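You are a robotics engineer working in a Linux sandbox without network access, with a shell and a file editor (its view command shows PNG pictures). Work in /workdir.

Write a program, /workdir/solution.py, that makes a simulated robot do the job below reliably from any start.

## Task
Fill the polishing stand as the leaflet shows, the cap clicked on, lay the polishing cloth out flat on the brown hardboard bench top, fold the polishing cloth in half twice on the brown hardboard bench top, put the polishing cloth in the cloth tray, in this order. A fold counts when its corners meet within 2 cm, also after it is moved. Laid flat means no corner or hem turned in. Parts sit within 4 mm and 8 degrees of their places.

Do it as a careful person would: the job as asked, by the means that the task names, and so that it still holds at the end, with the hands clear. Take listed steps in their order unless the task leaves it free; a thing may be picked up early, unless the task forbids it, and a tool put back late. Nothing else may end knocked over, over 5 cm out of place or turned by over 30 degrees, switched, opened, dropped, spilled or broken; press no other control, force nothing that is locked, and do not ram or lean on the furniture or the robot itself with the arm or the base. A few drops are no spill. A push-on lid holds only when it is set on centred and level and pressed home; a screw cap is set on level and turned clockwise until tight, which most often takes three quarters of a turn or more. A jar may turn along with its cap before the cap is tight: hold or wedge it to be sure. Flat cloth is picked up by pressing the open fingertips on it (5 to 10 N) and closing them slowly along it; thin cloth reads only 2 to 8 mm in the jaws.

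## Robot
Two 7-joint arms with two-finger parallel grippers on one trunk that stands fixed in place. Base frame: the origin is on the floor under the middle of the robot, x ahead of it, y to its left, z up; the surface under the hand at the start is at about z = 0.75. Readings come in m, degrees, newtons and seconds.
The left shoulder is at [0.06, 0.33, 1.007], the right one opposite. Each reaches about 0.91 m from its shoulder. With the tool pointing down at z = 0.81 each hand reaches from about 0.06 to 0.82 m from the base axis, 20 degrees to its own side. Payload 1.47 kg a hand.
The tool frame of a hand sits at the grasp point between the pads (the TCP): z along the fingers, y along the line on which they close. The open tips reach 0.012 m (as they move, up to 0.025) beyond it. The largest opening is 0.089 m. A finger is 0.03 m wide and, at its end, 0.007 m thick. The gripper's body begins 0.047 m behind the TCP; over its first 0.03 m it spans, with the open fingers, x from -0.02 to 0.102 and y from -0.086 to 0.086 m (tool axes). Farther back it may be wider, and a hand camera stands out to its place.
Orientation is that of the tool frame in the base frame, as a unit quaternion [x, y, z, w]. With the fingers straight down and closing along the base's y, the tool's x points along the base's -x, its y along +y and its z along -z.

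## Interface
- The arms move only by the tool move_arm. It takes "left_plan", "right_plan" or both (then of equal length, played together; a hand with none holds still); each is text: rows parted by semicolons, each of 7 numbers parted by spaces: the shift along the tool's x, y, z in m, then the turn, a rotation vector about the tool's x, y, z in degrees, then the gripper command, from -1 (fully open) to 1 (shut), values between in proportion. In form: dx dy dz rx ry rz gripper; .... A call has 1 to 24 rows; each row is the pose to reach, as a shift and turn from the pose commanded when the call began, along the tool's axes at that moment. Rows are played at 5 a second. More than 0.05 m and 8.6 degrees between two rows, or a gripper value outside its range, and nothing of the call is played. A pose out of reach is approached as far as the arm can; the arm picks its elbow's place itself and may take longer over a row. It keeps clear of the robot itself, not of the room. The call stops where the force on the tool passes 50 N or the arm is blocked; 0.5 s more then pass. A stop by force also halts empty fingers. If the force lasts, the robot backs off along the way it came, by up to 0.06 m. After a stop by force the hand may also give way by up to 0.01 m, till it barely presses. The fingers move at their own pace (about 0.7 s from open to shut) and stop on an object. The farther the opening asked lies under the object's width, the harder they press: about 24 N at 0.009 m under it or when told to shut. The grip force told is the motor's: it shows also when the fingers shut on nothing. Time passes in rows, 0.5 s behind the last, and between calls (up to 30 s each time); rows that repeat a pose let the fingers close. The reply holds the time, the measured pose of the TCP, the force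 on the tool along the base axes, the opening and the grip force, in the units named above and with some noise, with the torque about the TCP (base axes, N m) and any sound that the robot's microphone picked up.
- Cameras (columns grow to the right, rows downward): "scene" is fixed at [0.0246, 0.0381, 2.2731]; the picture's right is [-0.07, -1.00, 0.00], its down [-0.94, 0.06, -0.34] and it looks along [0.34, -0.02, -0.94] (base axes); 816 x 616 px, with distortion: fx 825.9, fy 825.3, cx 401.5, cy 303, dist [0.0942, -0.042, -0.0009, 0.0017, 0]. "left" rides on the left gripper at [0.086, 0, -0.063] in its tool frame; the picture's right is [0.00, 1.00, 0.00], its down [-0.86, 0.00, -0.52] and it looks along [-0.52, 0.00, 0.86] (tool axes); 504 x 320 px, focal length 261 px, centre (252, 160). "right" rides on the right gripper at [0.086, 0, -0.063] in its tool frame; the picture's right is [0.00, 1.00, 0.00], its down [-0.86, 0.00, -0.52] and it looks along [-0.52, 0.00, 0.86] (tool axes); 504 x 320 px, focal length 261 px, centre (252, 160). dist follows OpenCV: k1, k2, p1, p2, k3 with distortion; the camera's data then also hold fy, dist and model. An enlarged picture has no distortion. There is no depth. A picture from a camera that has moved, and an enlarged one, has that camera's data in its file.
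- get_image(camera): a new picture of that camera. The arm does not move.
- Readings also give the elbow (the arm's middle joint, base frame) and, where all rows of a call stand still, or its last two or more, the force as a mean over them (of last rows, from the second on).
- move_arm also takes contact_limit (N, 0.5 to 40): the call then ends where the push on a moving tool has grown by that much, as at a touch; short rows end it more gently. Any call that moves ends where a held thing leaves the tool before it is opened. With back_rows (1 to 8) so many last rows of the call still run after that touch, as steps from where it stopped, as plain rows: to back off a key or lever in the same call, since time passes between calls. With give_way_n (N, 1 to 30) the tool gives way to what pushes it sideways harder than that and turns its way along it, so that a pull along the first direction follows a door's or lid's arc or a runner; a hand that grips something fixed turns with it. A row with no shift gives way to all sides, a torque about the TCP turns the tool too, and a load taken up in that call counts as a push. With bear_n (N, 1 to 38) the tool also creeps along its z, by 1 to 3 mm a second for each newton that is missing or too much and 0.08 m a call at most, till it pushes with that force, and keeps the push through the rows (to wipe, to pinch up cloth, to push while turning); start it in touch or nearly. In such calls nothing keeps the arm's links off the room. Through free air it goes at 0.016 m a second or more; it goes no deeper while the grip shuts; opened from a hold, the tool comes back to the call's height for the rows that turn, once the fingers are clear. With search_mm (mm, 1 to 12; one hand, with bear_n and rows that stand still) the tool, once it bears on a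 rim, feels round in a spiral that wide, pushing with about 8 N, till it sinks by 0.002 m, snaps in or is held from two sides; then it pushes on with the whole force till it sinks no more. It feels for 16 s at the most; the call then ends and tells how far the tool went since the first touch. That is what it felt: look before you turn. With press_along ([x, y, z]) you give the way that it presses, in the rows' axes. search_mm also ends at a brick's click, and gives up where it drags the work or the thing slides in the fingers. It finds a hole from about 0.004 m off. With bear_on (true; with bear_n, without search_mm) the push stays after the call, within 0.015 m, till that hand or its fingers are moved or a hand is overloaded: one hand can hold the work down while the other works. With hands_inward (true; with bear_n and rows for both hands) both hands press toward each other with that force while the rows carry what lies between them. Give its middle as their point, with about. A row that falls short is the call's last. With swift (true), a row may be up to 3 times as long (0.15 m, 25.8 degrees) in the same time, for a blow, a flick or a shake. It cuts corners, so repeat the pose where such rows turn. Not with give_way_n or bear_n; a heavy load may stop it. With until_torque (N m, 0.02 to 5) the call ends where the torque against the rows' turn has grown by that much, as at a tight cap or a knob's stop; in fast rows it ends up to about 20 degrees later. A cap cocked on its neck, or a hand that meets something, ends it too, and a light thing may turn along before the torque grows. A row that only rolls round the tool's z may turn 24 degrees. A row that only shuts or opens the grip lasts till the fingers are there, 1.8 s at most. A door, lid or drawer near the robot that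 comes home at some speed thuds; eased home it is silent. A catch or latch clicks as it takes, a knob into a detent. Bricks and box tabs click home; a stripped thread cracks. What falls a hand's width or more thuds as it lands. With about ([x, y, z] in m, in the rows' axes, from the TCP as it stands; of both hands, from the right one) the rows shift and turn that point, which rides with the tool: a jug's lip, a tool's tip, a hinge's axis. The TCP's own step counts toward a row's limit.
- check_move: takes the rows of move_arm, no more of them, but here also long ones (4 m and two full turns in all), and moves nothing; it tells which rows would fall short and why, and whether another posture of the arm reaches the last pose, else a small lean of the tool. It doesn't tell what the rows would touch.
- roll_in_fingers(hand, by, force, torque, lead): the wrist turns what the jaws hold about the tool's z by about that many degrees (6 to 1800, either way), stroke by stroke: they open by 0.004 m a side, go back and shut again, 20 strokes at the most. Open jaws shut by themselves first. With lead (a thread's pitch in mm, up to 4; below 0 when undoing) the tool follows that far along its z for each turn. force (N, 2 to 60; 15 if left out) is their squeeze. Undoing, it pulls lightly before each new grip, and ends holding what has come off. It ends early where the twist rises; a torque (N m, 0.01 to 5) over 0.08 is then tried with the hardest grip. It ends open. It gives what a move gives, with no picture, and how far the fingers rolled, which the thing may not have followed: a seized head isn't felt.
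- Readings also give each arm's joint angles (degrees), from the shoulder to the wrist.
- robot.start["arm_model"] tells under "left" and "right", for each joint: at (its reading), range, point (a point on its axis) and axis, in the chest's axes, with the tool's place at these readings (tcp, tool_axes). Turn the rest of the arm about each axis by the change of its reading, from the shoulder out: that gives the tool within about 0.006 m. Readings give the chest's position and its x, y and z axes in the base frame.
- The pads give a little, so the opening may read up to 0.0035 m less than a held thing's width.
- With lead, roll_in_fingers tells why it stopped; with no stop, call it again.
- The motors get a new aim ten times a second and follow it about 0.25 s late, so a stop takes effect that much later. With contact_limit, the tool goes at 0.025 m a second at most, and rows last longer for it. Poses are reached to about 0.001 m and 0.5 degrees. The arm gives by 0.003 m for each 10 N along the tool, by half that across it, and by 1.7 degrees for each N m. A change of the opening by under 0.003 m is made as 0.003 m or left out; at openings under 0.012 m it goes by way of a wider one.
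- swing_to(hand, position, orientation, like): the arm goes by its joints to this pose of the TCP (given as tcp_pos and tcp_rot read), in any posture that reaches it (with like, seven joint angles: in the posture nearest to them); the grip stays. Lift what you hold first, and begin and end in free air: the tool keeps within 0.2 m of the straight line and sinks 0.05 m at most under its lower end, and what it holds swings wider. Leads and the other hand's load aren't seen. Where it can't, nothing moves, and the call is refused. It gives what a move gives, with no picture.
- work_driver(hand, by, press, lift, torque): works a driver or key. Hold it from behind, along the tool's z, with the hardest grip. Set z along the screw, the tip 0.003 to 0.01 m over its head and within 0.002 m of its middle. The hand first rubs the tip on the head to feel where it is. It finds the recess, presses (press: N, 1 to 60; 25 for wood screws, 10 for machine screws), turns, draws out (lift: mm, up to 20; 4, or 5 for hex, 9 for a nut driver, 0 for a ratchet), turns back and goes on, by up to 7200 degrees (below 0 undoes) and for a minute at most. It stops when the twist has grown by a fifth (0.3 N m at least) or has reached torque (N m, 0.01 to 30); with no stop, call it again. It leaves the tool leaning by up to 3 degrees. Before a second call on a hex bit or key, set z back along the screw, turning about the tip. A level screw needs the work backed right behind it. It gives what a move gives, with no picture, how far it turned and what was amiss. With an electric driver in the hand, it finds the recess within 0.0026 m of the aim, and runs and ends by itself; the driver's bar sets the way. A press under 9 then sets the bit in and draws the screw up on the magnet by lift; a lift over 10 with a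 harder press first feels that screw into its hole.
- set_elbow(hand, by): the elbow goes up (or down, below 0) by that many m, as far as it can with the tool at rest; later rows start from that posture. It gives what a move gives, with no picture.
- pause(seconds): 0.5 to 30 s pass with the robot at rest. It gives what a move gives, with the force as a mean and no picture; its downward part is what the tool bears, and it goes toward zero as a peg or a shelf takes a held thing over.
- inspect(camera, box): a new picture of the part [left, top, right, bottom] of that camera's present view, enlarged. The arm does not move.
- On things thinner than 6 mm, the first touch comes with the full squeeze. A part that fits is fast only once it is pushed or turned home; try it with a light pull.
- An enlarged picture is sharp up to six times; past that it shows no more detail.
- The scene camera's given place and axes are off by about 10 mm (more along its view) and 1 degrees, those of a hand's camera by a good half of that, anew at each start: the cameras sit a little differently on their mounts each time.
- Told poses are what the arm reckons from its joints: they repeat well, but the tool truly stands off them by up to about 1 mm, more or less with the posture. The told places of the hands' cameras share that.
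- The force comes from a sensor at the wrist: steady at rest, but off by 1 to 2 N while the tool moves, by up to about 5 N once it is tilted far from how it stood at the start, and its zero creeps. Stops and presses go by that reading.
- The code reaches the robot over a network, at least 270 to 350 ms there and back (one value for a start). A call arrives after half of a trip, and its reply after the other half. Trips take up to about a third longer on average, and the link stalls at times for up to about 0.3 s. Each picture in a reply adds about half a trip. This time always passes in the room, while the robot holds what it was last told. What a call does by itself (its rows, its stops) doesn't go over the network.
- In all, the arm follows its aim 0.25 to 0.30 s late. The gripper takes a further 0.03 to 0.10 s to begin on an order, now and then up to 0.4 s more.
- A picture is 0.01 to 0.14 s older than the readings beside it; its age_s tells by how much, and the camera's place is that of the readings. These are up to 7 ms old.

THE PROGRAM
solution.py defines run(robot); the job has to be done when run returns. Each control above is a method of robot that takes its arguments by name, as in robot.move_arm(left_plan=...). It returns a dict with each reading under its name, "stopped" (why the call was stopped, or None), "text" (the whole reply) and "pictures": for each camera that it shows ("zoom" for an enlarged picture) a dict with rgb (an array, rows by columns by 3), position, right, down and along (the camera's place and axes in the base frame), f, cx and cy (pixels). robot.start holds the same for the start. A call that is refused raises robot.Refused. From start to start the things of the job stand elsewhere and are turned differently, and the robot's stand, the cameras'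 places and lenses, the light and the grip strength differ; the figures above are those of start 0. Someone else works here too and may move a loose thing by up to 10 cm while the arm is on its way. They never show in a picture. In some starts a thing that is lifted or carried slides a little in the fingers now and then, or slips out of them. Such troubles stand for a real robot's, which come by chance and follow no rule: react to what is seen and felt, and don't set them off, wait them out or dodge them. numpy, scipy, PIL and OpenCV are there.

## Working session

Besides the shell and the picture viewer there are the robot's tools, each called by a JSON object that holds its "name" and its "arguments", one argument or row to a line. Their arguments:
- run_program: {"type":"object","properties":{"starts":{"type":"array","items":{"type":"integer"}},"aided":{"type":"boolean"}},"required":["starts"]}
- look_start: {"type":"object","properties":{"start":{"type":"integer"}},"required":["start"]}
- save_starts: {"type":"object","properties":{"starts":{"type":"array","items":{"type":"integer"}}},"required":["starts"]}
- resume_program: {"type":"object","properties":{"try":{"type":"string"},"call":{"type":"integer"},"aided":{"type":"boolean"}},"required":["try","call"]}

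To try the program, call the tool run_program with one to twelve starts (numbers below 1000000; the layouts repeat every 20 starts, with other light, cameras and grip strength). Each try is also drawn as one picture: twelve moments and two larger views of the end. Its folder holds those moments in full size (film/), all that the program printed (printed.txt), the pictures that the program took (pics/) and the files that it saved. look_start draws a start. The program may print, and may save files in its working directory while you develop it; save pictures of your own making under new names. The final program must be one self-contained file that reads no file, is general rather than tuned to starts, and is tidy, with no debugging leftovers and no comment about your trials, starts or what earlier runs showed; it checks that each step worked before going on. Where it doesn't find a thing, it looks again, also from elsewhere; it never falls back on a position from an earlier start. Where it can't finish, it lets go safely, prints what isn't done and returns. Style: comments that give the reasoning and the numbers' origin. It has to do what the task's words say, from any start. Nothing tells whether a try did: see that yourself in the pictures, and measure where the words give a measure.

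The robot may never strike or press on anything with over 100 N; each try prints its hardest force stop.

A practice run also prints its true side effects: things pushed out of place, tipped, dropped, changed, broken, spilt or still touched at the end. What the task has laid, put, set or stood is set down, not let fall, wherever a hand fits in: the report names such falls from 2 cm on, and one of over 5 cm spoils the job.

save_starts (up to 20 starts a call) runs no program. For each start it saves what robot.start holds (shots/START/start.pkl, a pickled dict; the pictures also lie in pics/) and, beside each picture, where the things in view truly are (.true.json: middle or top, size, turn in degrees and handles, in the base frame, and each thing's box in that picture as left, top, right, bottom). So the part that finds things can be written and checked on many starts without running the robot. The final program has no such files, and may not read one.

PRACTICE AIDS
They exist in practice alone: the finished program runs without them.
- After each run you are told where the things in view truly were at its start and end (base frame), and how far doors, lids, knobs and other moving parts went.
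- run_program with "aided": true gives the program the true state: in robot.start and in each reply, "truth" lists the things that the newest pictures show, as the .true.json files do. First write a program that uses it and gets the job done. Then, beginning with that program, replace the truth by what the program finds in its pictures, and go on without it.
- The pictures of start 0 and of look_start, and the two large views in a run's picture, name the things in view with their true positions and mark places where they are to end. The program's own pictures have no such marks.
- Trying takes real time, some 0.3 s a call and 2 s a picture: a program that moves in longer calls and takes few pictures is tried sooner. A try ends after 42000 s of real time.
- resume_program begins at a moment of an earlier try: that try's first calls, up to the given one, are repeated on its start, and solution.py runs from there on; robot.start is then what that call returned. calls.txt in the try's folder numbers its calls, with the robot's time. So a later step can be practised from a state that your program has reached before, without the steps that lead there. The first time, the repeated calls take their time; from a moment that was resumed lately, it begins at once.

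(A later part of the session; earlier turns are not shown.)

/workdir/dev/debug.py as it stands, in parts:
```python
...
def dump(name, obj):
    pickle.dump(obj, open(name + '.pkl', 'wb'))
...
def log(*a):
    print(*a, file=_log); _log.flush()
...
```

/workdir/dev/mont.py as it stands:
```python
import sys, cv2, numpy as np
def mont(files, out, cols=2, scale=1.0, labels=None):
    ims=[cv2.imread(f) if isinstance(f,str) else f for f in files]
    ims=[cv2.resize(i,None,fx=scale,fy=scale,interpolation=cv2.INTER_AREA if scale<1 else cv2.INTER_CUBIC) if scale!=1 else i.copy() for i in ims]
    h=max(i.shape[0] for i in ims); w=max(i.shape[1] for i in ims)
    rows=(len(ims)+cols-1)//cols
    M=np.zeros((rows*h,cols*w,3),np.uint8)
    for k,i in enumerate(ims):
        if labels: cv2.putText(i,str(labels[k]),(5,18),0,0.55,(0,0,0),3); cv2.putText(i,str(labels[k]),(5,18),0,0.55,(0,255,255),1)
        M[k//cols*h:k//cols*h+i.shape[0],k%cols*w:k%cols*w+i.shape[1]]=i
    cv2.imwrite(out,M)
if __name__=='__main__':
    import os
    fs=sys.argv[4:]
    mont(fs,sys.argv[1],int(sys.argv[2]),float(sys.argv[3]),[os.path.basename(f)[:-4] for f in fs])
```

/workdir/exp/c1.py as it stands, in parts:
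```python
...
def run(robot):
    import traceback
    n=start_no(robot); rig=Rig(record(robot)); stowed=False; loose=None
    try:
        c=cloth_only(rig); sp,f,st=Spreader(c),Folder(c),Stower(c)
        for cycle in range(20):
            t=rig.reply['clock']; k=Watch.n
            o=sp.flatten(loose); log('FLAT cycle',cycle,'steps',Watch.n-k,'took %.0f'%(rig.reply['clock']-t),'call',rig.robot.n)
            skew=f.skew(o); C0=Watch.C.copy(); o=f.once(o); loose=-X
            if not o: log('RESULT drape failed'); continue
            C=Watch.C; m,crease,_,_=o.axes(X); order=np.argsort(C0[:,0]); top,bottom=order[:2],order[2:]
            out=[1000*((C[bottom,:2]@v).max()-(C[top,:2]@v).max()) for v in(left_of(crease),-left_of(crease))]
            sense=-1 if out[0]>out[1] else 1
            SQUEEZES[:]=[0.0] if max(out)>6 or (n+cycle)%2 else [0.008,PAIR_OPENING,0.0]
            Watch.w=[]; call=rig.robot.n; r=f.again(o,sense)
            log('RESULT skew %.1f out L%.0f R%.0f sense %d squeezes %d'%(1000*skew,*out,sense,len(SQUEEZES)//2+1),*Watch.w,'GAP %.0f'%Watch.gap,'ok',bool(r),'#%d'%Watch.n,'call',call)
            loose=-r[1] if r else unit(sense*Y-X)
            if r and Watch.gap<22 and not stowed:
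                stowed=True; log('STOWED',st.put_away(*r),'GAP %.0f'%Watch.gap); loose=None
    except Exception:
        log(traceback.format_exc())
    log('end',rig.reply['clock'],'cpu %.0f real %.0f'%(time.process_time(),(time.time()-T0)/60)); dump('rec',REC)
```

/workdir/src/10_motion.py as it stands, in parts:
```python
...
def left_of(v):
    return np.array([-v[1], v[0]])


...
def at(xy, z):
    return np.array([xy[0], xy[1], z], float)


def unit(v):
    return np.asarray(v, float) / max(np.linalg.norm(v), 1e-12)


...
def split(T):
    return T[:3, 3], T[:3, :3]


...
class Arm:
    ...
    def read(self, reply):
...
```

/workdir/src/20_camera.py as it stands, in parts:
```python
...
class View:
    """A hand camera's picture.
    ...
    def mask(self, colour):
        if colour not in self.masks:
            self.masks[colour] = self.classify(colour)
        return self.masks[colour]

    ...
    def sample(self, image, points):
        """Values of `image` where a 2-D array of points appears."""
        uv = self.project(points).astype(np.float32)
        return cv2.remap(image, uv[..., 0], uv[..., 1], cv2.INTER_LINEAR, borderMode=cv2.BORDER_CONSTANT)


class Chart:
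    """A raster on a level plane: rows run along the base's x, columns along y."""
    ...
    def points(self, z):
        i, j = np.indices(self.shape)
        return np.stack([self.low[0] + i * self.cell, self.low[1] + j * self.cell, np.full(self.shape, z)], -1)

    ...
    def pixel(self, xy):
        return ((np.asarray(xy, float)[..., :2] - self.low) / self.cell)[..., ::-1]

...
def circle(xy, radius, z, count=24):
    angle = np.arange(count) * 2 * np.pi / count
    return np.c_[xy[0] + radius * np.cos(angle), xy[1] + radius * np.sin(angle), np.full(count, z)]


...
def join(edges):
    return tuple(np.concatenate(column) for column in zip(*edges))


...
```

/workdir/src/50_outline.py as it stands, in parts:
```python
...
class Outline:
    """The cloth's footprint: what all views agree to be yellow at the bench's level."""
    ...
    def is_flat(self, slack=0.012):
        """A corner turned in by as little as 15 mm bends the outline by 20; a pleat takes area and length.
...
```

```bash
cd /workdir && for d in runs/099_start*; do echo "== ${d##*start}"; grep -E "RESULT|STOWED" $d/log.txt | sed -e 's/RESULT //; s/squeezes/sq/; s/ call.*//; s/ mid [0-9.]*//' | cut -c1-110; done
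```

```text
== 120
skew -4.1 out L-5 R7 sense 1 sq 1 pinch 8.0 lift 6.9 last 6.9 GAP 21 ok True #8
STOWED True GAP 16
skew 9.3 out L6 R-6 sense -1 sq 1 pinch 8.0 lift 8.0 last 8.0 GAP 12 ok True #21
skew 12.3 out L9 R-2 sense -1 sq 1 pinch 8.0 lift 8.0 last 8.0 GAP 41 ok True #30
== 121
skew -5.4 out L0 R10 sense 1 sq 1 pinch 7.7 lift 7.2 last 7.2 GAP 22 ok True #24
skew 2.1 out L-0 R3 sense 1 sq 1 pinch 14.4 lift 14.4 last 14.4 GAP 187 ok False #35
skew 4.1 out L8 R-4 sense -1 sq 1 pinch 8.4 lift 7.9 last 7.9 GAP 12 ok True #44
STOWED True GAP 17
== 122
skew -2.4 out L-1 R4 sense 1 sq 1 pinch 7.6 lift 7.6 last 7.6 GAP 6 ok True #5
STOWED True GAP 8
skew -0.7 out L-1 R-1 sense -1 sq 2 pinch 12.8 lift 12.4 last 12.4 GAP 23 ok True #13
skew -6.5 out L-3 R4 sense 1 sq 1 pinch 7.9 lift 7.9 last 7.9 GAP 8 ok True #23
skew 7.7 out L9 R-3 sense -1 sq 1 pinch 7.9 lift 7.9 last 7.9 GAP 34 ok True #36
skew -7.0 out L-4 R11 sense 1 sq 1 pinch 7.6 lift 7.6 last 7.6 GAP 14 ok True #45
skew -8.9 out L-21 R11 sense 1 sq 1 pinch 7.9 lift 7.2 last 7.6 GAP 42 ok True #55
== 128
skew 4.0 out L7 R-1 sense -1 sq 1 pinch 7.6 lift 7.6 last 7.6 GAP 14 ok True #12
STOWED False GAP 14
skew 4.9 out L7 R-2 sense -1 sq 1 pinch 7.6 lift 7.6 last 7.6 GAP 28 ok True #33
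skew -0.6 out L1 R4 sense 1 sq 1 pinch 7.6 lift 7.2 last 7.6 GAP 16 ok True #47
== 129
skew -3.6 out L2 R1 sense -1 sq 2 pinch 14.0 lift 14.0 last 14.0 GAP 181 ok False #24
== 133
skew 8.4 out L12 R-6 sense -1 sq 1 pinch 8.3 lift 7.7 last 8.0 GAP 29 ok True #14
skew -13.2 out L-31 R4 sense 1 sq 1 pinch 8.3 lift 6.7 last 6.7 GAP 58 ok True #29
skew 8.6 out L12 R-3 sense -1 sq 1 pinch 8.0 lift 8.0 last 8.0 GAP 18 ok True #39
STOWED True GAP 14
skew -3.8 out L-3 R6 sense 1 sq 1 pinch 7.0 lift 6.7 last 7.0 GAP 16 ok True #50
== 134
skew -2.5 out L-2 R3 sense 1 sq 2 pinch 13.3 lift 12.9 last 12.9 GAP 191 ok False #4
skew -9.6 out L-8 R8 sense 1 sq 1 pinch 8.0 lift 8.0 last 8.0 GAP 14 ok True #11
STOWED True GAP 10
skew 12.0 out L10 R-1 sense -1 sq 1 pinch 8.0 lift 7.7 last 7.7 GAP 17 ok True #20
skew 1.0 out L-3 R2 sense 1 sq 1 pinch 7.7 lift 7.7 last 7.7 GAP 44 ok True #30
skew -5.3 out L-4 R3 sense 1 sq 2 pinch 12.3 lift 12.3 last 12.3 GAP 13 ok True #37
skew 2.6 out L6 R3 sense -1 sq 1 pinch 8.0 lift 7.7 last 7.7 GAP 22 ok True #54
== 135
skew -3.5 out L-1 R0 sense 1 sq 1 pinch 3.2 lift 3.2 last 3.6 GAP 32 ok True #5
skew 0.3 out L2 R-1 sense -1 sq 2 pinch 12.4 lift 12.0 last 12.0 GAP 15 ok True #16
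STOWED True GAP 13
skew 6.6 out L3 R-4 sense -1 sq 1 pinch 3.6 lift 3.6 last 3.6 GAP 32 ok True #29
skew 12.6 out L10 R-4 sense -1 sq 1 pinch 6.3 lift 4.8 last 5.3 GAP 20 ok True #44
== 136
skew 1.8 out L6 R2 sense -1 sq 2 pinch 13.6 lift 13.6 last 13.6 GAP 169 ok False #16
skew -2.9 out L-4 R-36 sense -1 sq 1 pinch 6.8 lift 6.8 last 7.1 GAP 57 ok True #28
== 137
skew -3.4 out L-2 R9 sense 1 sq 1 pinch 8.3 lift 8.1 last 8.1 GAP 29 ok True #36
== 138
skew -0.2 out L-3 R4 sense 1 sq 2 pinch 7.6 lift 6.7 last 7.1 GAP 22 ok True #7
skew 9.2 out L7 R-7 sense -1 sq 1 pinch 7.6 lift 7.6 last 7.6 GAP 10 ok True #15
STOWED True GAP 11
skew 8.0 out L4 R-0 sense -1 sq 2 pinch 7.1 lift 6.1 last 6.3 GAP 17 ok True #29
skew 12.7 out L7 R-7 sense -1 sq 1 pinch 6.1 lift 2.7 last 2.7 GAP 50 ok True #49
== 139
skew -6.9 out L-2 R6 sense 1 sq 1 pinch 7.3 lift 7.3 last 7.3 GAP 7 ok True #4
STOWED True GAP 6
skew 8.3 out L10 R-3 sense -1 sq 1 pinch 7.7 lift 7.7 last 7.7 GAP 16 ok True #18
skew 1.8 out L5 R-6 sense -1 sq 1 pinch 7.3 lift 6.6 last 7.3 GAP 15 ok True #25
skew -1.3 out L5 R-1 sense -1 sq 2 pinch 11.5 lift 11.2 last 11.2 GAP 26 ok True #36
skew -9.9 out L-2 R4 sense 1 sq 1 pinch 6.3 lift 5.3 last 5.6 GAP 31 ok True #46
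```

```bash
cd /workdir && cat dev/load.py && cat > dev/tab.py <<'EOF'
"""per cycle: true corners in the flat, draped and carried state, in layer order"""
import sys,re,glob,numpy as np
np.set_printoptions(linewidth=220)
for f in sorted(glob.glob('/workdir/runs/%s_start*/log.txt'%sys.argv[1])):
    S=[]; n=0
    for l in open(f):
        if l.startswith('LOOK'): tag=l.split()[1]; n+=1
        elif l.startswith('  TRUE'): S.append((tag,np.array(eval(l[l.index('at [[')+3:])),n))
        elif l.startswith('RESULT skew') and 'squeezes 1' in l:
            p=l.split(); sense=int(p[7]); k=max(i for i,s in enumerate(S) if s[0]=='drape')
            F,D,C=S[k-1][1],S[k][1],S[-1][1]
            o=np.argsort(F[:,0]); near,far=o[:2],o[2:]
            near=near[np.argsort(F[near,1]*sense)]; far=far[np.argsort(F[far,1]*sense)]
            order=[far[0],near[0],near[1],far[1]]   # top to bottom at the end
            c=C[order].copy(); c[:,1]*=sense; c[:,:2]-=c[2,:2]; d=D[order].copy(); d[:,1]*=sense
            fmt=lambda a:' '.join('%3d'%x for x in a)
            print(f.split('start')[1][:3],'%2d'%S[-1][2],'G%3s'%p[p.index('GAP')+1],'w%4s'%p[p.index('lift')+1],'| flat z',fmt(F[order,2]),'| drape',fmt(d[0,:2]-d[1,:2]),'/',fmt(d[3,:2]-d[2,:2]),'z',fmt(d[:,2]),'| x',fmt(c[:,0]),'y',fmt(c[:,1]),'z',fmt(c[:,2]))
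EOF
python3 dev/tab.py 099
```

```text
import glob,pickle,time,sys,os
sys.path.insert(0,'/workdir/dev')
from mont import mont
for f in sorted(glob.glob('/workdir/src/*.py')): exec(compile(open(f).read(),f,'exec'))
np.set_printoptions(precision=4,suppress=True,linewidth=200)
def things(rec):
    T={}
    for q in rec:
        for t in q['truth']: T[(t['name'],tuple(t.get('centre',t.get('top'))))]=t
    return list(T.values())
120  8 G 21 w 6.9 | flat z   9  11   1   7 | drape   0  -7 /   8  -5 z   1  16   2   1 | x   6   2   0   7 y   4   3   0  -5 z  20   2   2   1
120 21 G 12 w 8.0 | flat z   7   2   1   9 | drape   4  -6 /   3  -6 z   1   5   1   1 | x   6  -1   0   2 y   0  -3   0  -6 z  11   4   2   1
120 30 G 41 w 8.0 | flat z   1  20   2   1 | drape  -6  -9 /   6  -2 z   7  22   7   4 | x  10  34   0   5 y -16 -17   0  -2 z  37   4   4   2
121 24 G 22 w 7.2 | flat z   1  10   1   1 | drape  -1 -10 /   0   0 z   1  14   3   1 | x   4   3   0  -1 y  -8  -2   0   1 z  21   4   3   1
121 35 G187 w14.4 | flat z   1   3   1   1 | drape   1  -3 /   1   0 z   3   6   2   1 | x -14   6   0  -2 y -184   2   0  -2 z   1   9   2   1
121 44 G 12 w 7.9 | flat z   1   8   5  12 | drape   3  -8 /   2  -4 z   1   9   7   1 | x   5   1   0   1 y  -6  -4   0  -5 z  12   5   4   1
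122  5 G  6 w 7.6 | flat z   1   1   1   6 | drape   3  -4 /   6  -1 z   1   3   2   1 | x   5   3   0   6 y   0  -1   0  -1 z   5   4   2   1
122 23 G  8 w 7.9 | flat z   1   3   1  18 | drape   3  -4 /   1  -3 z   4   3   2   1 | x   2  -1   0   0 y   2   0   0  -3 z   7   6   2   1
122 36 G 34 w 7.9 | flat z   1  21   1   1 | drape  -3  -9 /   0  -3 z   6  22   3   1 | x   4  30   0   0 y  -3 -11   0  -4 z  28   7   3   1
122 45 G 14 w 7.6 | flat z   6   6   6   1 | drape   3 -11 /   1  -4 z   1   7   8   6 | x   2  -2   0   1 y -12 -10   0  -4 z  15   9   8   5
122 55 G 42 w 7.2 | flat z   5  18   6  16 | drape  -6 -11 /  27 -21 z   1  19   6   1 | x   6  18   0  23 y   2 -14   0 -20 z  33   6   7   1
128 12 G 14 w 7.6 | flat z   5  11   7   8 | drape   2  -7 /   4  -1 z   1  12   7   5 | x  -4  -5   0  -2 y  10   4   0   2 z  15   7   6   4
128 33 G 28 w 7.6 | flat z   2  15   9   1 | drape  -5  -7 /  -1  -2 z   1  17  15  12 | x   1 -12   0   2 y  10   8   0   1 z  30   5   7   6
128 47 G 16 w 7.2 | flat z   1   7   1   1 | drape   5  -4 /   2   1 z   7   6   2   1 | x   4   1   0   2 y  -1   1   0   2 z  17  15   2   1
133 14 G 29 w 7.7 | flat z  14  22   1   1 | drape  -5 -12 /   4  -6 z   1  23   2   1 | x   4  21   0   3 y -11 -10   0  -6 z  27   4   3   1
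133 29 G 58 w 6.7 | flat z   1   1   2  14 | drape   0  -4 /  56 -31 z   1   3   2   1 | x  -6  -3   0 -55 y  31  -3   0  19 z  13   9   4   1
133 39 G 18 w 8.0 | flat z   1  11   1   1 | drape   3 -12 /   5  -3 z   1  13   2   1 | x  10   4   0   5 y   4  -2   0  -3 z  17   4   2   1
133 50 G 16 w 6.7 | flat z   8   1   1  10 | drape   1  -6 /  -1  -3 z   1   3   5   1 | x   2   4   0  -1 y  -7  -5   0  -3 z  15  16   3   1
134 11 G 14 w 8.0 | flat z   1  18   1  16 | drape  -3  -8 /   3  -8 z   1  20   3   1 | x   9   4   0   3 y   4   0   0  -8 z   6   4   2   1
134 20 G 17 w 7.7 | flat z   1   1   1   1 | drape   2 -10 /  -1  -1 z   1   2   2   1 | x   1  -3   0  -1 y   8   2   0  -1 z  15  15   2   1
134 30 G 44 w 7.7 | flat z   7  14   1  11 | drape  40  -2 /  43  -3 z   1  16   1   1 | x  16   0   0  43 y   1   4   0  -4 z  31   3   1   1
134 54 G 22 w 7.7 | flat z   8   1   1   8 | drape   2  -6 /   2   3 z   1   2   5   5 | x   5  -2   0   0 y   9   6   0   4 z  22  23   3   1
135  5 G 32 w 3.2 | flat z   1   1   5   1 | drape   3   0 /   7  -1 z   3   5   6   1 | x  21   7   0   6 y   7  16   0  -1 z  27   1   4   1
135 29 G 32 w 3.6 | flat z   6  20   4   1 | drape  -3  -3 /   5  -4 z   1  18  12   8 | x  17  -2   0   4 y  19  16   0  -3 z  21   1   3   1
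135 44 G 20 w 4.8 | flat z   7  17   1  17 | drape -10 -10 /   1  -4 z   1  19   4   1 | x   5   1   0   0 y  13  12   0  -4 z  11   1   2   1
136 28 G 57 w 6.8 | flat z   6   3   3  24 | drape   8   4 /  40 -36 z   1   3   1   1 | x  11   0   0  39 y  -8   6   0 -36 z  18   2   1   1
137 36 G 29 w 8.1 | flat z   1   6   6   5 | drape   1  -9 /   1  -2 z   1   4   9   1 | x   5   3   0   1 y -10  -9   0  -1 z  28  19   9   1
138 15 G 10 w 7.6 | flat z   1   1   1  14 | drape   3  -7 /  -1  -7 z   3   3   3   1 | x   2   2   0   0 y  -4  -1   0  -7 z  10   9   2   1
138 49 G 50 w 2.7 | flat z   1   1   1  11 | drape  -4  -7 /   1  -7 z   1   3   5   4 | x  28  22   0   1 y -30  -1   0  -7 z  31  13   3   1
139  4 G  7 w 7.3 | flat z   3   2   1   3 | drape   2  -6 /   7  -2 z   1   3   2   1 | x   6   2   0   6 y   1  -3   0  -3 z   6   4   3   1
139 18 G 16 w 7.7 | flat z   1   9   3   1 | drape   1 -10 /   4  -3 z   1  11   4   2 | x   1   1   0   4 y  -4   0   0  -3 z  17   4   2   1
139 25 G 15 w 6.6 | flat z   3  11   1   1 | drape   0  -5 /  11  -8 z   1  13   2   1 | x   0  -5   0  10 y  -6  -4   0  -6 z   8   1   1   1
139 46 G 31 w 5.3 | flat z   1   4   1   1 | drape  -2  -4 /   0  -2 z   3   6   3   2 | x   4  -1   0  -1 y  27   8   0  -3 z   6   3   2   1
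```

```bash
cd /workdir && cat > dev/curl.py <<'EOF'
import sys,glob
exec(open('/workdir/dev/load.py').read())
import io,contextlib
def log(*a): pass
rows=[]
for f in sorted(glob.glob('/workdir/runs/099_start*/rec.pkl')):
    rec=pickle.load(open(f,'rb'))
    for i,q in enumerate(rec):
        if 'tag' not in q or q['tag'] in('drape','carry','stow'): continue
        c=[t for p in rec[i-1:i+1] for t in p['truth'] if t['name']=='polishing cloth']
        if not c: continue
        C=np.array(c[0]['own_corners']); S=np.linalg.norm(C-np.roll(C,1,0),axis=1)
        if S.min()<0.29 or c[0]['lies_open']<0.9: continue
        views=[View(p['pic'],p['mount'],p['w'],p['bench']) for p in rec[i-1:i+1]]
        o=Outline(views,Chart(q['site']-0.3,q['site']+0.3,0.001),q['z'])
        if not o.is_flat(): continue
        # lines through the hems' middles
        L=[]
        for k in range(4):
            a,b=C[k,:2],C[(k+1)%4,:2]; u=unit(b-a); s=(o.points-a)@u; d=(o.points-a)@left_of(u)
            P=o.points[(s>0.045)&(s<0.265)&(abs(d)<0.03)]; m=P.mean(0); v=np.linalg.svd(P-m)[2][0]; L.append((m,v*np.sign(v@u)))
        ang=[np.degrees(np.arccos(L[k][1]@-L[k-1][1])) for k in range(4)]
        print(f.split('start')[1][:3],'%3d'%i,q['tag'][:2],'z',' '.join('%2.0f'%(1000*z-750) for z in C[:,2]),'| ang',' '.join('%4.1f'%(a-90) for a in ang),'| sides',' '.join('%3.0f'%(1000*s) for s in S), 'diag %.0f %.0f'%(1000*np.linalg.norm(C[0]-C[2]),1000*np.linalg.norm(C[1]-C[3])), 'cw' if np.cross(C[1]-C[0],C[2]-C[1])[2]<0 else 'ccw')
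        rows.append((f,i,C))
pickle.dump(rows,open('/workdir/dev/flats.pkl','wb'))
EOF
python3 dev/curl.py
```

```text
120  30 br z  1 11  9  7 | ang -0.6  0.2  0.2  0.2 | sides 315 312 313 308 diag 448 435 ccw
120  69 sp z  1  9 11  2 | ang -1.5  2.9 -1.6  0.3 | sides 312 313 300 312 diag 442 434 ccw
120  72 pu z  1  9  7  2 | ang -1.2  2.2 -2.0  0.9 | sides 312 312 307 314 diag 446 434 ccw
120  98 pu z  2 20  1  1 | ang -1.4  1.4 -1.1  1.2 | sides 315 304 304 313 diag 447 425 cw
121  80 sp z  1  1  1 10 | ang  2.3  1.7 -3.2 -0.8 | sides 304 304 316 307 diag 441 429 ccw
121 111 sp z  1  1  3  1 | ang  0.5 -1.1 -0.2  0.8 | sides 303 314 314 306 diag 436 438 cw
121 113 br z  1  1  3  1 | ang  0.4 -0.9 -0.4  0.9 | sides 303 314 314 306 diag 436 438 cw
121 141 sp z  5 12  1  8 | ang -0.6  0.2 -1.1  1.5 | sides 310 311 311 313 diag 445 435 ccw
122  23 pu z  1  1  1  6 | ang -0.9  0.8 -0.4  0.5 | sides 314 313 310 312 diag 445 438 ccw
122  48 sp z  1  1  1 11 | ang  1.4 -0.3  0.0 -1.1 | sides 309 307 314 308 diag 439 437 ccw
122  73 br z  1  7  1 18 | ang -0.7  3.9 -2.9 -0.3 | sides 310 302 306 310 diag 443 425 ccw
122  76 pu z  1  3  1 18 | ang -1.2  3.3 -2.3  0.2 | sides 309 308 313 310 diag 444 432 ccw
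122 116 sp z  1  1  1 21 | ang -0.6  1.9 -2.2  0.9 | sides 309 307 309 310 diag 443 429 ccw
122 142 sp z  6  6  6  1 | ang -2.5  2.1 -3.4  3.8 | sides 306 314 305 307 diag 441 430 cw
122 171 sp z  6 16  5 18 | ang -1.2  1.9 -1.8  1.1 | sides 301 309 307 307 diag 443 423 cw
128  38 sp z  5 22  7 11 | ang  1.3 -0.2 -0.5 -0.5 | sides 309 305 303 309 diag 444 422 cw
128  40 br z  5  8  7 11 | ang  1.1 -0.4 -0.6 -0.1 | sides 310 309 313 310 diag 444 434 cw
128  99 br z  2  1  9 15 | ang -0.5  0.5 -0.6  0.7 | sides 307 305 311 308 diag 442 429 cw
128 140 sp z  1  7  1  1 | ang -0.5  0.2  1.0 -0.7 | sides 316 311 307 306 diag 438 438 ccw
128 143 pu z  1  7  1  1 | ang  0.2  1.0 -0.7 -0.5 | sides 315 311 309 314 diag 443 440 ccw
128 190 sp z  1  1  1 11 | ang -0.9  1.9 -1.1  0.2 | sides 311 306 311 314 diag 448 431 ccw
129  77 sp z  1 11  1  2 | ang -0.1 -0.1  0.3 -0.0 | sides 313 310 309 303 diag 437 436 cw
133  51 br z 14 22  1  1 | ang -0.8  0.7 -1.9  2.0 | sides 304 304 308 313 diag 444 426 ccw
133  92 pu z  1  1  2 14 | ang -2.5  1.5 -0.1  1.1 | sides 309 312 298 307 diag 442 424 cw
133 126 pu z  1  1  1 11 | ang -1.2  1.8 -1.4  0.8 | sides 310 311 308 306 diag 444 429 cw
133 159 br z  8  1  1 10 | ang -0.9 -1.0  0.1  1.7 | sides 304 310 308 310 diag 440 430 cw
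134  20 sp z  1  1 11 10 | ang -0.2 -0.4  1.2 -0.6 | sides 314 310 310 306 diag 441 436 ccw
134  39 br z  1 18  1 16 | ang  0.7 -0.5 -2.4  2.2 | sides 304 305 310 306 diag 444 420 ccw
134  69 sp z  1  1  1  1 | ang -1.0  1.7 -1.9  1.2 | sides 313 307 314 309 diag 447 433 cw
134  98 sp z  1 14  7 11 | ang -0.3  0.4 -0.6  0.5 | sides 313 314 313 312 diag 448 437 ccw
134 115 sp z  3  1  1  2 | ang  0.7  0.8 -1.9  0.4 | sides 304 314 314 309 diag 445 432 cw
134 117 br z  3  1  1  1 | ang  0.4  0.6 -1.6  0.6 | sides 305 314 314 312 diag 445 435 cw
134 174 br z  1  1  8  8 | ang  0.6 -0.2 -0.0 -0.3 | sides 308 303 314 314 diag 439 437 cw
135  23 sp z  1  1  1  5 | ang -0.4  0.8 -1.4  1.1 | sides 309 313 315 310 diag 441 442 cw
135  56 sp z  1 10  1  1 | ang -0.7  0.8 -0.3  0.2 | sides 316 312 309 313 diag 443 441 cw
135  93 sp z  4 20  6  1 | ang -1.2 -0.4 -1.3  2.9 | sides 314 311 308 301 diag 444 428 cw
135  96 pu z  4 20  6  1 | ang  0.1 -0.2 -0.5  0.6 | sides 316 311 307 311 diag 445 436 cw
135 142 sp z  7 17  1 17 | ang  0.1  0.5 -1.1  0.5 | sides 304 302 309 306 diag 444 418 ccw
136  55 br z  4 10  3 14 | ang -0.5  0.0  0.2  0.3 | sides 312 312 312 307 diag 444 435 cw
136  88 br z  3  3  6 24 | ang  0.3  0.4  0.2 -0.9 | sides 301 310 312 303 diag 437 430 cw
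137  35 sp z  1 11  1  1 | ang  1.1  0.2 -0.7 -0.6 | sides 314 300 312 314 diag 443 434 ccw
137 112 br z  1  6  6  5 | ang -3.1  0.9  2.5 -0.3 | sides 316 314 303 299 diag 441 429 cw
138  26 sp z  1  1  2 15 | ang -1.4  0.3 -1.3  2.4 | sides 307 315 316 304 diag 446 431 ccw
138  29 pu z  1  1  2  5 | ang -0.5  0.4 -0.8  0.9 | sides 316 315 315 313 diag 447 442 ccw
138  52 sp z  1  1  1 14 | ang -0.5  0.2 -0.7  1.0 | sides 308 311 310 310 diag 445 431 ccw
138  94 br z  1  7  6 14 | ang  1.4 -0.4  1.4 -2.4 | sides 303 309 309 307 diag 430 438 cw
138 153 sp z  1  1  1 11 | ang -0.1  0.2 -1.0  0.9 | sides 307 313 313 300 diag 445 427 ccw
139  20 sp z  1  2  3  3 | ang  0.1 -0.1 -0.5  0.6 | sides 315 311 312 311 diag 447 436 ccw
139  67 sp z  3  1  1  9 | ang -0.9  0.9 -1.4  1.4 | sides 305 312 313 315 diag 445 434 ccw
139  87 sp z  1 11  3  1 | ang  0.9 -0.3  0.3 -0.9 | sides 312 307 309 303 diag 437 434 cw
139 119 br z  1  5  9 14 | ang -0.0 -0.5  1.2 -0.7 | sides 311 314 303 310 diag 439 437 ccw
139 152 sp z  1  4  1  1 | ang -0.3 -0.1 -0.9  1.3 | sides 308 308 309 314 diag 443 433 cw
139 183 sp z 11  5  5 13 | ang  1.0 -0.8  0.2 -0.4 | sides 312 307 312 309 diag 437 440 ccw
```

```bash
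cd /workdir && cat > dev/curl2.py <<'EOF'
import sys,re,glob,numpy as np
from collections import defaultdict
T=defaultdict(list)
for f in sorted(glob.glob('/workdir/runs/099_start*/log.txt')+glob.glob('/workdir/runs/061_start*/log.txt')):
    act=None; cyc=0
    for l in open(f):
        if l.startswith('RESULT') or l.startswith('  drape'): cyc=1
        if l.startswith('  spread sense'): p=l.split(); act=(int(p[2]),int(p[6]),int(p[8]))
        elif 'failed' in l: act=None
        elif l.startswith('LOOK'): p=l.split(); tag=p[1]; share=float(p[6])
        elif l.startswith('  TRUE') and 'at [[' in l:
            C=np.array(eval(l[l.index('at [[')+3:]))
            if act and tag=='spread' and share>0.9:
                for k in range(4):
                    if min(abs(C[k,:2]))>135:
                        held=C[k,0]*act[0]>0
                        T[('weak' if k%2 else 'strong','held' if held else 'trail', 'stuck%d'%act[1] if held else 'edge%d'%act[2])].append(C[k,2])
            act=None
for k in sorted(T): print(k,len(T[k]),' '.join(map(str,sorted(T[k]))))
EOF
python3 dev/curl2.py; cat exp/i1.py; cat exp/lib4.py exp/m4.py | head -60
```

```text
('strong', 'held', 'stuck0') 112 1 1 1 1 1 1 1 1 1 1 1 1 1 1 1 1 1 1 1 1 1 1 1 1 1 1 1 1 1 1 1 1 1 1 1 1 1 1 1 1 1 1 1 1 1 2 2 2 2 2 2 2 2 2 2 2 2 3 3 3 3 3 3 3 3 3 3 3 3 3 4 4 4 4 4 4 4 5 5 5 5 5 6 6 6 6 6 7 7 7 7 7 7 7 7 8 8 9 9 9 10 10 11 11 11 13 14 14 14 14 15 17
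('strong', 'trail', 'edge0') 55 1 1 1 1 1 1 1 1 1 1 1 1 1 1 1 1 1 1 1 1 1 1 1 1 1 1 1 1 1 1 1 1 2 2 3 4 4 4 5 5 6 6 7 7 8 8 8 8 9 9 9 10 12 13 15
('strong', 'trail', 'edge1') 43 1 1 1 1 1 1 1 1 1 1 1 1 1 1 1 1 1 1 1 1 1 1 1 1 1 1 1 1 1 1 1 1 3 4 4 5 5 6 7 8 9 9 16
('weak', 'held', 'stuck0') 93 1 1 1 1 1 1 1 1 1 1 1 1 1 1 1 1 1 1 1 1 1 1 1 1 1 1 2 2 2 2 2 3 3 3 3 4 4 4 4 4 5 5 5 5 5 5 5 6 6 7 7 7 8 8 9 9 9 9 10 10 10 10 11 11 11 11 11 11 11 11 12 12 12 12 14 14 15 15 15 16 16 16 16 16 17 17 17 18 18 18 19 19 22
('weak', 'trail', 'edge0') 33 1 1 1 1 1 1 1 1 1 1 1 1 1 1 1 2 5 7 8 8 10 10 10 11 14 14 14 15 15 15 18 21 24
('weak', 'trail', 'edge1') 38 1 1 1 1 1 1 1 1 1 1 2 2 2 3 4 4 5 6 7 7 8 8 11 11 11 12 13 14 14 16 16 17 17 18 19 20 21 23
def true_now(rig,arm):
    r=rig.robot.get_image(camera=arm.name); t=truth(r,'polishing cloth'); return np.array(t[0]['own_corners'])
def iron_tests(c,o,k,kinds):
    rig,hands=c.rig,c.hands; C=Watch.C; xy=C[k,:2]; apex=min(o.box,key=lambda b:np.linalg.norm(b-xy)); out=unit(apex-o.box.mean(0))
    arm=min(rig.arms,key=lambda a:np.linalg.norm(xy-a.shoulder)); rig.park(rig.other(arm))
    az=arm.azimuth(xy); yaw=az+wrap(heading(out)+90-az,180); pitch=next(hands.pitches_for(arm,apex,yaw,0.0),0); R=tool(yaw,pitch)
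    P=lambda back,h:(at(apex-back*out-tip_reach(0)*R[:2,2],c.z+h-lowest(finger_boxes(0.0),np.zeros(3),R)),R,0.0)
    rig.travel({arm:P(0.06,0.04)},c.z+0.14,ROW_STEP); res=['corner %d pitch %d z%.0f'%(k,pitch,1000*C[k,2]-750)]
    for kind,back,force,rows in kinds:
        rig.follow({arm:[P(0.06,0.04),P(0.06,0.006)]},0.01,onward=True)
        if kind=='press':
            rig.follow({arm:[P(back,0.005)]},0.008,onward=True); rig.stay([arm],rows,onward=True,bear_n=force)
        if kind=='wipe':
            rig.stay([arm],4,onward=True,bear_n=force); rig.follow({arm:[(at(P(back,0)[0],arm.p[2]),None,None)]},0.06/rows,onward=True,bear_n=force)
        rig.follow({arm:[(arm.p+0.05*UP,None,None)]},0.015,onward=True); rig.pause(1.0); N=true_now(rig,arm)
        res.append('| %s %d %dN %dr: z%.0f d%.0f'%(kind,1000*back,force,rows,1000*N[k,2]-750,1000*(N[k,:2]-xy)@out))
    rig.pause(5); res.append('| later z%.0f'%(1000*true_now(rig,arm)[k,2]-750)); log('  SCAN',*res)
def run(robot):
    import traceback
    try:
        v=pop_variant(); g=v.get; globals().update(g('set',{}))
        c=resumed(robot,g('key','099_139')); o=c.look(); sp=Spreader(c); done=0
        for n in range(g('spreads',4)):
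            n and sp.spread(o,False); o=c.look() if n else o; log('  SCAN spread share %.2f'%o.share,(1000*Watch.C[:,2]-750).round())
            ks=[k for k in range(4) if Watch.C[k,2]>0.759]
            if ks and o.share>0.95:
                for k in ks: iron_tests(c,o,k,g('kinds')[done%len(g('kinds'))]); done+=1
                o=c.look()
            if done>=g('count',3): break
    except Exception: log(traceback.format_exc())
def iron_tests(c,o,k,kinds):
    rig,hands=c.rig,c.hands; C=Watch.C; xy=C[k,:2]; apex=min(o.quad,key=lambda b:np.linalg.norm(b-xy)); out=unit(apex-o.box.mean(0))
    arm=min(rig.arms,key=lambda a:np.linalg.norm(xy-a.shoulder)); rig.park(rig.other(arm)); res=['corner %d z%.0f'%(k,1000*C[k,2]-750)]
    for a,w0,d,reopen in kinds:
        a,w0,d=a/1000,w0/1000,d/1000; spot=xy-(a+w0/2)*out
        az=arm.azimuth(xy); yaw=az+wrap(heading(out)+90-az,180); pitch=next(hands.pitches_for(arm,spot,yaw,w0),0); R=tool(yaw,pitch)
        rig.travel({arm:(at(spot,c.z+0.045)-tip_reach(w0)*R[:,2],R,w0)},c.z+0.14 if len(res)==1 else 0,ROW_STEP)
        hands.land({arm:spot},6); p=arm.p; level=lambda w:(tip_reach(w)-tip_reach(w0))*UP
        ws=[*np.linspace(w0,w0-d,5)[1:],w0-d]+([*np.linspace(w0-d,w0,5)[1:],w0] if reopen else [])
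        rig.follow({arm:[(p-at(out,0)*(w0-w)/2+level(w),None,w) for w in ws]},onward=True,bear_n=6)
        rig.follow({arm:[(arm.p+0.05*UP,None,None)]},0.015,onward=True); rig.pause(0.5); N=true_now(rig,arm)
        res.append('| p%d a%.0f w%.0f d%.0f re%d: z%.0f d%.0f'%(pitch,1000*a,1000*w0,1000*d,reopen,1000*N[k,2]-750,1000*(N[k,:2]-xy)@out))
        zoom(rig,arm,N[k],'ruck')
        if N[k,2]<0.755: break
        xy=N[k,:2]
    log('  SCAN',*res)
def resumed(robot,key):
    """experiment only: the cloth's worker as it was in an earlier try"""
    resume_start(robot)
    if 'chest position' not in robot.start: robot.start['chest position']=[0,0,1.007]
    s=pickle.load(open('/workdir/dev/state/%s.pkl'%key,'rb')); robot=record(robot); rig=Rig(robot)
    for a in rig.arms: a.mount=s['mount'][a.name]; a.bench=s['col'][a.name]; a.grip=a.width
    bench=Bench(); vars(bench).update(s['bench']); stand=Thing(STAND,s['stand'])
    c=Workplace(rig,bench,stand,np.concatenate([stand.cloud,moved(stand.T@frame(at(RING,0.02)),BOTTLE.cloud),bench.leaflet]))
    global find_fixture
    keep=find_fixture; find_fixture=lambda *a:(s['tray'],1.0); c.find_tray([]); find_fixture=keep; c.site=s['site']
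    return c
def zoom(rig,arm,point,tag,size=0.05):
    """enlarged picture round a place, and the true corners"""
    place=arm.p+arm.R@CAMERA_PLACE; q=(np.asarray(point)-place)@(arm.R@CAMERA_AXES); u,v=261*q[:2]/q[2]+[252,160]; h=max(30,261*size/q[2])
    u,v=np.clip(u,h,503-h),np.clip(v,min(h,159),319-min(h,159))
    r=rig.robot.inspect(camera=arm.name,box=[int(u-h),max(0,int(v-0.75*h)),int(u+h),min(319,int(v+0.75*h))])
    cv2.imwrite('z_%02d_%s.png'%(len(SHOTS),tag),cv2.resize(np.ascontiguousarray(r['pictures']['zoom']['rgb'][...,::-1]),(440,330),interpolation=cv2.INTER_AREA)); SHOTS.append(tag)
    t=truth(r,'polishing cloth')
    if t: log('   T',tag,((np.array(t[0]['own_corners'])-[0,0,0.75])*1000).round().astype(int).tolist(),'top',t[0]['top_z'])
def corners_now(rig,tag,arm=None):
    r=rig.robot.inspect(camera='scene',box=[250,100,560,400]) if arm is None else rig.robot.get_image(camera=arm.name)
    t=truth(r,'polishing cloth')
    if t: log('   T',tag,((np.array(t[0]['own_corners'])-[0,0,0.75])*1000).round().astype(int).tolist(),'top',t[0]['top_z'])
    return np.array(t[0]['own_corners']) if t else None
def pop_variant():
    L=open('/workdir/dev/queue.txt').read().strip().split('\n'); open('/workdir/dev/queue.txt','w').write('\n'.join(L[1:])+'\n'); log('VARIANT',L[0]); return eval('dict(%s)'%L[0])
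def run(robot):
    import traceback
    try:
        v=pop_variant(); g=v.get; globals().update(g('set',{}))
        c=resumed(robot,g('key','061_110')); o=c.look(); f=Folder(c); crease=g('crease',1)*X; heart=None
        for op in g('ops'):
            if op=='one': o,crease=f.once(o)
            if op=='two':
                r=f.again(o,crease,g('senses',(1,-1))); end_zoom(c,Watch.o)
                if not r: break
                o,heart=r
            if op=='stow': log('PUT',Stower(c).put_away(o,heart))
    except Exception: log(traceback.format_exc())
```

```bash
cd /workdir && python3 - <<'EOF'
import pickle,cv2,numpy as np
d=pickle.load(open('runs/099_start121/hem_24_carry.pkl','rb'))
ims=[np.ascontiguousarray(e['pic']['rgb'][...,::-1]) for e in d['views']]
print([i.shape for i in ims],[e['pic']['f'] for e in d['views']])
h=min(i.shape[0] for i in ims)
cv2.imwrite('/tmp/a.png',np.hstack([i[:h] for i in ims]))
EOF
```

```text
[(320, 504, 3), (320, 504, 3)] [751.8, 745.1]
```

View /tmp/a.png

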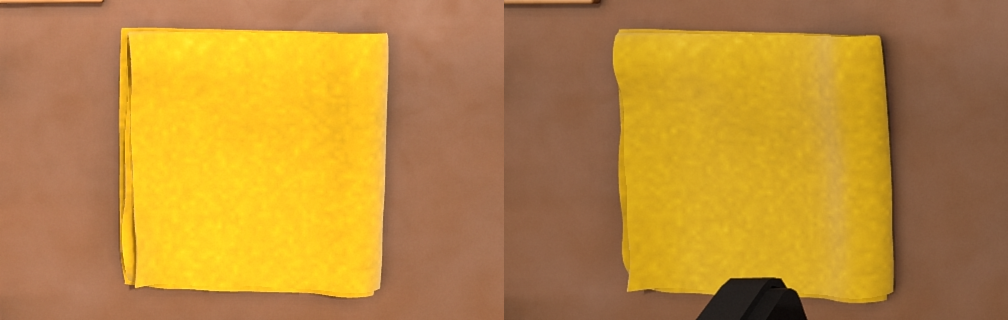

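```bash
cd /workdir && cat > dev/relief.py <<'EOF'
import sys
exec(open('/workdir/dev/load.py').read())
def grain(v):
    g=np.log(v.rgb.astype(np.float32)+8).sum(axis=2)/3
    return g
def sweep(views,ch,z,hs,shift=np.zeros(2),win=3.0):
    G=[grain(v) for v in views]; S=[]; Yl=[]
    for h in hs:
        P=ch.points(z+h); a,b=[v.sample(g,P+at(s*shift/2,0)) for v,g,s in zip(views,G,(1,-1))]
        Yl.append(np.minimum(*[v.sample(v.mask('yellow'),P+at(s*shift/2,0)) for v,s in zip(views,(1,-1))]))
        a,b=[cv2.GaussianBlur(x,(0,0),0.0005/ch.cell)-cv2.GaussianBlur(x,(0,0),0.002/ch.cell) for x in(a,b)]
        a,b=[x/np.sqrt(cv2.GaussianBlur(x*x,(0,0),0.0015/ch.cell)+1e-6) for x in(a,b)]
        S.append(cv2.GaussianBlur(a*b,(0,0),win*0.001/ch.cell))
    return np.array(S),np.array(Yl)
if __name__=='__main__':
  ims=[]
  for f in sys.argv[3:]:
    d=pickle.load(open(f,'rb')); views=[View(e['pic'],e['mount'],0.089,e['bench']) for e in d['views']]
    m=d['box'].mean(0); z=d['z']
    c0=Chart(m-0.03,m+0.03,0.0007); hs=np.arange(0,0.016,0.001)
    best=max(((sweep(views,c0,z,hs,dx*X)[0].mean((1,2)).max(),dx) for dx in np.arange(-0.003,0.0031,0.0005)))
    h=np.array([0.105,0.175 if 'drape' in f else 0.105]); ch=Chart(m-h,m+h,0.0007); hs=np.arange(-0.002,0.04,0.001)
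    S,Yl=sweep(views,ch,z,hs,best[1]*X); S=S*(Yl>0.5); H=hs[S.argmax(0)]; conf=S.max(0)
    print(f[-28:],'%.2f %.1f'%(best[0],1000*best[1]),'mid h %.1f'%(1000*np.median(H[conf>0.4])))
    im=cv2.applyColorMap(np.clip(H/0.032*255,0,255).astype(np.uint8),cv2.COLORMAP_TURBO); im[conf<0.3]=0
    for q in d['C']: cv2.circle(im,tuple(ch.pixel(q[:2]).round().astype(int).tolist()),2,(255,255,255),-1)
    im=np.ascontiguousarray(im[::-1,::-1]); cv2.putText(im,f.split('start')[1].replace('.pkl','').replace('/hem','')[:6]+'  '+' '.join('%.0f'%(1000*q[2]-750) for q in d['C']),(2,12),0,0.45,(255,255,255),1); ims.append(im[:300,:int(300*h[1]/h[0])])
  cols=int(sys.argv[2])
  while len(ims)%cols: ims.append(np.zeros_like(ims[0]))
  cv2.imwrite(sys.argv[1],np.vstack([np.hstack(ims[i:i+cols]) for i in range(0,len(ims),cols)]))
EOF
R=runs/099_start; time python3 dev/relief.py /tmp/a.png 4 ${R}120/hem_08_carry.pkl ${R}120/hem_30_carry.pkl ${R}121/hem_24_carry.pkl ${R}122/hem_05_carry.pkl ${R}122/hem_55_carry.pkl ${R}133/hem_29_carry.pkl ${R}134/hem_30_carry.pkl ${R}134/hem_54_carry.pkl ${R}135/hem_05_carry.pkl ${R}136/hem_28_carry.pkl ${R}137/hem_36_carry.pkl ${R}139/hem_04_carry.pkl
```

```text
99_start120/hem_08_carry.pkl 0.37 -1.5 mid h 6.0
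99_start120/hem_30_carry.pkl 0.47 -0.5 mid h 6.0
99_start121/hem_24_carry.pkl 0.51 2.0 mid h 6.0
99_start122/hem_05_carry.pkl 0.46 -2.0 mid h 7.0
99_start122/hem_55_carry.pkl 0.50 -2.0 mid h 7.0
99_start133/hem_29_carry.pkl 0.34 0.5 mid h 10.0
99_start134/hem_30_carry.pkl 0.39 1.0 mid h 6.0
99_start134/hem_54_carry.pkl 0.40 1.0 mid h 6.0
99_start135/hem_05_carry.pkl 0.20 1.0 mid h 8.0
99_start136/hem_28_carry.pkl 0.28 -1.5 mid h 7.0
99_start137/hem_36_carry.pkl 0.58 0.0 mid h 4.0
99_start139/hem_04_carry.pkl 0.35 -1.5 mid h 8.0
real	0m14.759s
user	0m13.464s
sys	0m0.366s
```

View /tmp/a.png

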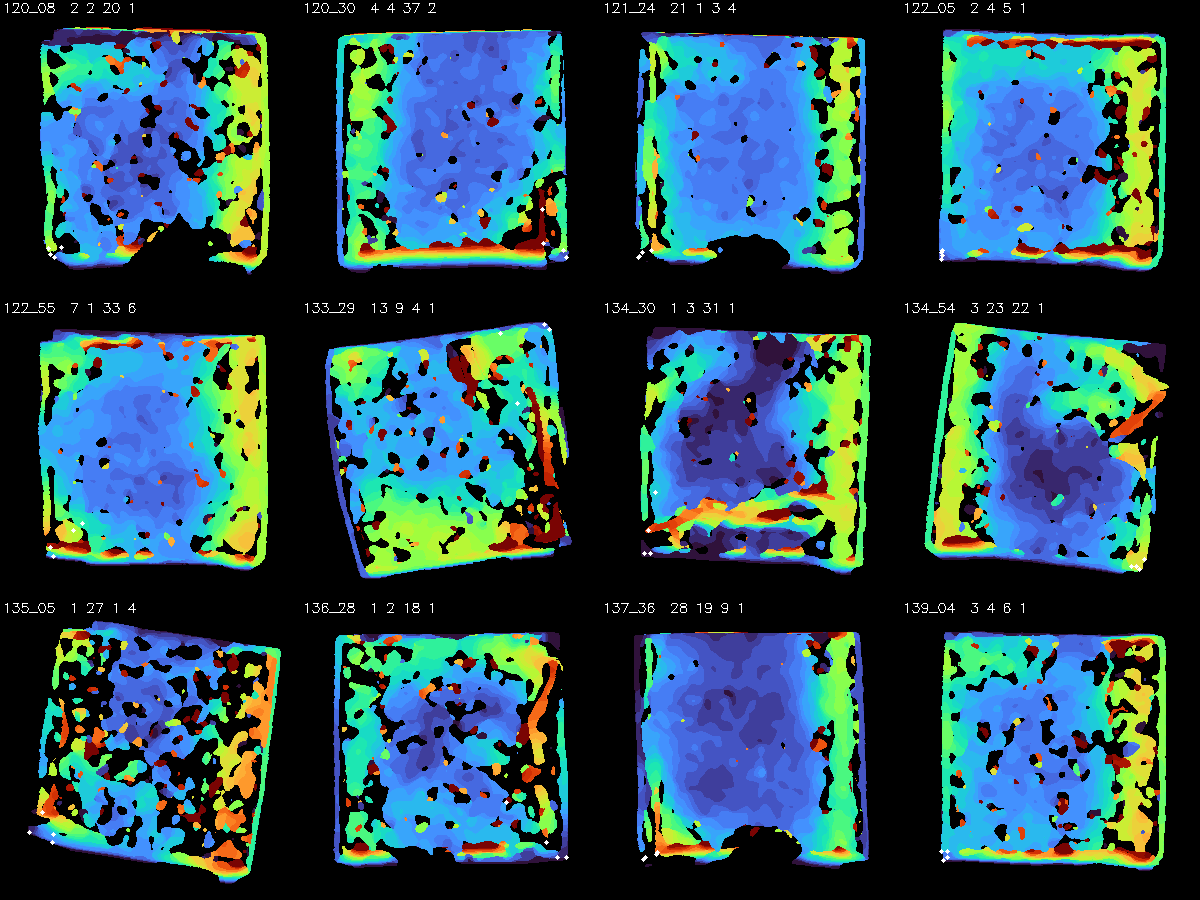

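```bash
cd /workdir && grep -n -A32 "GAP 14 ok" runs/099_start128/log.txt | grep -v TRUE | cut -c1-130 | head -40; echo; for s in 122 129 137 138; do echo == $s; grep -B4 -A3 "STOP call" runs/099_start$s/log.txt | grep -v "left the tool" | grep -B4 -A3 STOP | grep -v TRUE| cut -c1-170; done
```

```text
135:RESULT skew 4.0 out L7 R-1 sense -1 squeezes 1 pinch 7.6 lift 7.6 mid 7.6 last 7.6 GAP 14 ok True #12 call 224
136-tray [ 0.4579 -0.073 ] -1.7292277902572741 0.7399047893244128
137-   differs 0.00 0.00
138-   swivelled left 32 [0. 0.] None [0.5 0.2 6. ]
139-LOOK swivel t=652 n=272 r=26 area 0.261 sides 159 165 159 159 diag 227 227 box 164 161 wav 3 whole True flat False flaws 1.5 1
141-  GAPS swivel #13 half False quarter True [ 4.  4.  6. 10. 14. 14.] xy [ 3.  3.  6.  6.  9. 11.]
142-  stow spin 180 pitch 0 turn -28
143-   SHORT 0.084 ['right hand out of reach, approached as far as the arm can: row 10 (row 10: joint 1 at its end (1 is at the sh
144-   SHORT 0.084 ['right hand out of reach, approached as far as the arm can: row 1 (row 1: joint 1 at its end (1 is at the shou
145-   SHORT 0.084 ['right hand out of reach, approached as far as the arm can: row 1 (row 1: joint 1 at its end (1 is at the shou
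146-   SHORT 0.082 ['right hand out of reach, approached as far as the arm can: row 1 (row 1: joint 1 at its end (1 is at the shou
147-   SHORT 0.082 ['right hand out of reach, approached as far as the arm can: row 1 (row 1: joint 1 at its end (1 is at the shou
148-   differs 0.00 0.02
149-   SHORT 0.103 ['right hand out of reach, approached as far as the arm can: row 5 (row 5: joint 1 at its end (1 is at the shou
150-   SHORT 0.095 ['right hand out of reach, approached as far as the arm can: row 2 (row 2: joint 1 at its end (1 is at the shou
151-   SHORT 0.084 ['right hand out of reach, approached as far as the arm can: row 2 (row 2: joint 1 at its end (1 is at the shou
152-   SHORT 0.076 ['right hand out of reach, approached as far as the arm can: row 2 (row 2: joint 1 at its end (1 is at the shou
153-   SHORT 0.066 ['right hand out of reach, approached as far as the arm can: row 2 (row 2: joint 1 at its end (1 is at the shou
154-   no landing an arm fell short [-0.2 -0.8  0.8]
155-   SHORT 0.218 ['right hand out of reach, approached as far as the arm can: row 1 (row 1: joint 1 at its end (1 is at the shou
156-tray [ 0.4582 -0.0729] -2.0504540142061054 0.7499056195930798
157-LOOK stow t=679 n=291 r=27 area 0.265 sides 158 164 155 164 diag 226 226 box 170 161 wav 5 whole False flat False flaws 1.1 2.
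159-  GAPS stow #14 half False quarter False [ 4.  4.  6. 10. 14. 14.] xy [ 3.  3.  6.  6.  9. 11.]
160-  beyond tray 299.0
161-LOOK again t=683 n=294 r=27 area 0.262 sides 159 164 159 159 diag 227 226 box 164 161 wav 3 whole True flat False flaws 1.3 1.
163-  stow spin 180 pitch 0 turn -28
164-   SHORT 0.080 ['right hand out of reach, approached as far as the arm can: row 10 (row 10: joint 1 at its end (1 is at the sh
165-   SHORT 0.081 ['right hand out of reach, approached as far as the arm can: row 1 (row 1: joint 1 at its end (1 is at the shou
166-   SHORT 0.080 ['right hand out of reach, approached as far as the arm can: row 1 (row 1: joint 1 at its end (1 is at the shou
167-   SHORT 0.080 ['right hand out of reach, approached as far as the arm can: row 1 (row 1: joint 1 at its end (1 is at the shou

== 122
  spread sense -1 angle -84 stuck 0 edge 0 [ 8.6883 12.0524] [0. 0.] [ 0.5673 -0.0407] [ 0.2753 -0.0694] deep [14, 6]
   differs 0.00 0.00
   landed l h 0.6 F 7 r h 0.7 F 16
   STOP call 487 stopped in row 4 (right hand): the force on the tool passed its limit at 50 N (the readings are from after the
   pinch l w 22.9 r w 19.3
   landed l h 0.9 F 8 r h 2.2 F 9
   pinch l w 2.3 r w 7.6
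== 129
  spread sense -1 angle 22 stuck 1 edge 0 [ 98.9871 117.3869] [0. 0.] [0.3132 0.3019] [0.3884 0.1187] deep [14, 3]
   differs 0.00 0.03
   landed l h 4.1 F 1 r h 3.6 F 8
   STOP call 95 stopped in row 9 (left hand): the arm was blocked; the commanded pose is now the measured one
   pinch l w 2.4 r w 2.7
   taut at 226 pull 1.4 w 2.4 2.7
   laid None 0.0024 0.0027
== 137
  spread sense -1 angle -90 stuck 0 edge 0 [0. 0.] [7. 0.] [ 0.7036 -0.0285] [ 0.4258 -0.0275] deep [10, 9]
   differs 0.01 0.00
   landed l h 2.8 F 7 r h 0.3 F 8
   pinch l w 3.1 r w 2.3
   STOP call 204 stopped in row 5 (right hand): the arm was blocked; the commanded pose is now the measured one
   taut at 281 pull 1.5 w 2.9 2.3
   laid None 0.0029 0.0023
LOOK spread t=577 n=213 r=23 area 0.996 sides 287 279 307 323 diag 407 437 box 323 319 wav 32 whole True flat False flaws 1.3 2.5 2.5 0.5 2.5
== 138
   HEARD call 26 thud ['heard: thud']
   HEARD call 33 thud ['heard: thud']
   SHORT 0.014 []
   SHORT 0.014 []
   STOP call 43 stopped in row 2 (left hand): the force on the tool passed its limit at 50 N (the readings are from after the 
   SHORT 0.235 ['left hand out of reach, approached as far as the arm can: row 17 (row 17: the arm is stretched; short by 0.025 m and 0.0 degrees)']
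   SHORT 0.234 ['left hand out of reach, approached as far as the arm can: row 1 (row 1: the arm is stretched; short by 0.033 m and 0.0 degrees)']
   SHORT 0.234 ['left hand out of reach, approached as far as the arm can: row 1 (row 1: the arm is stretched; short by 0.033 m and 0.0 degrees)']
```

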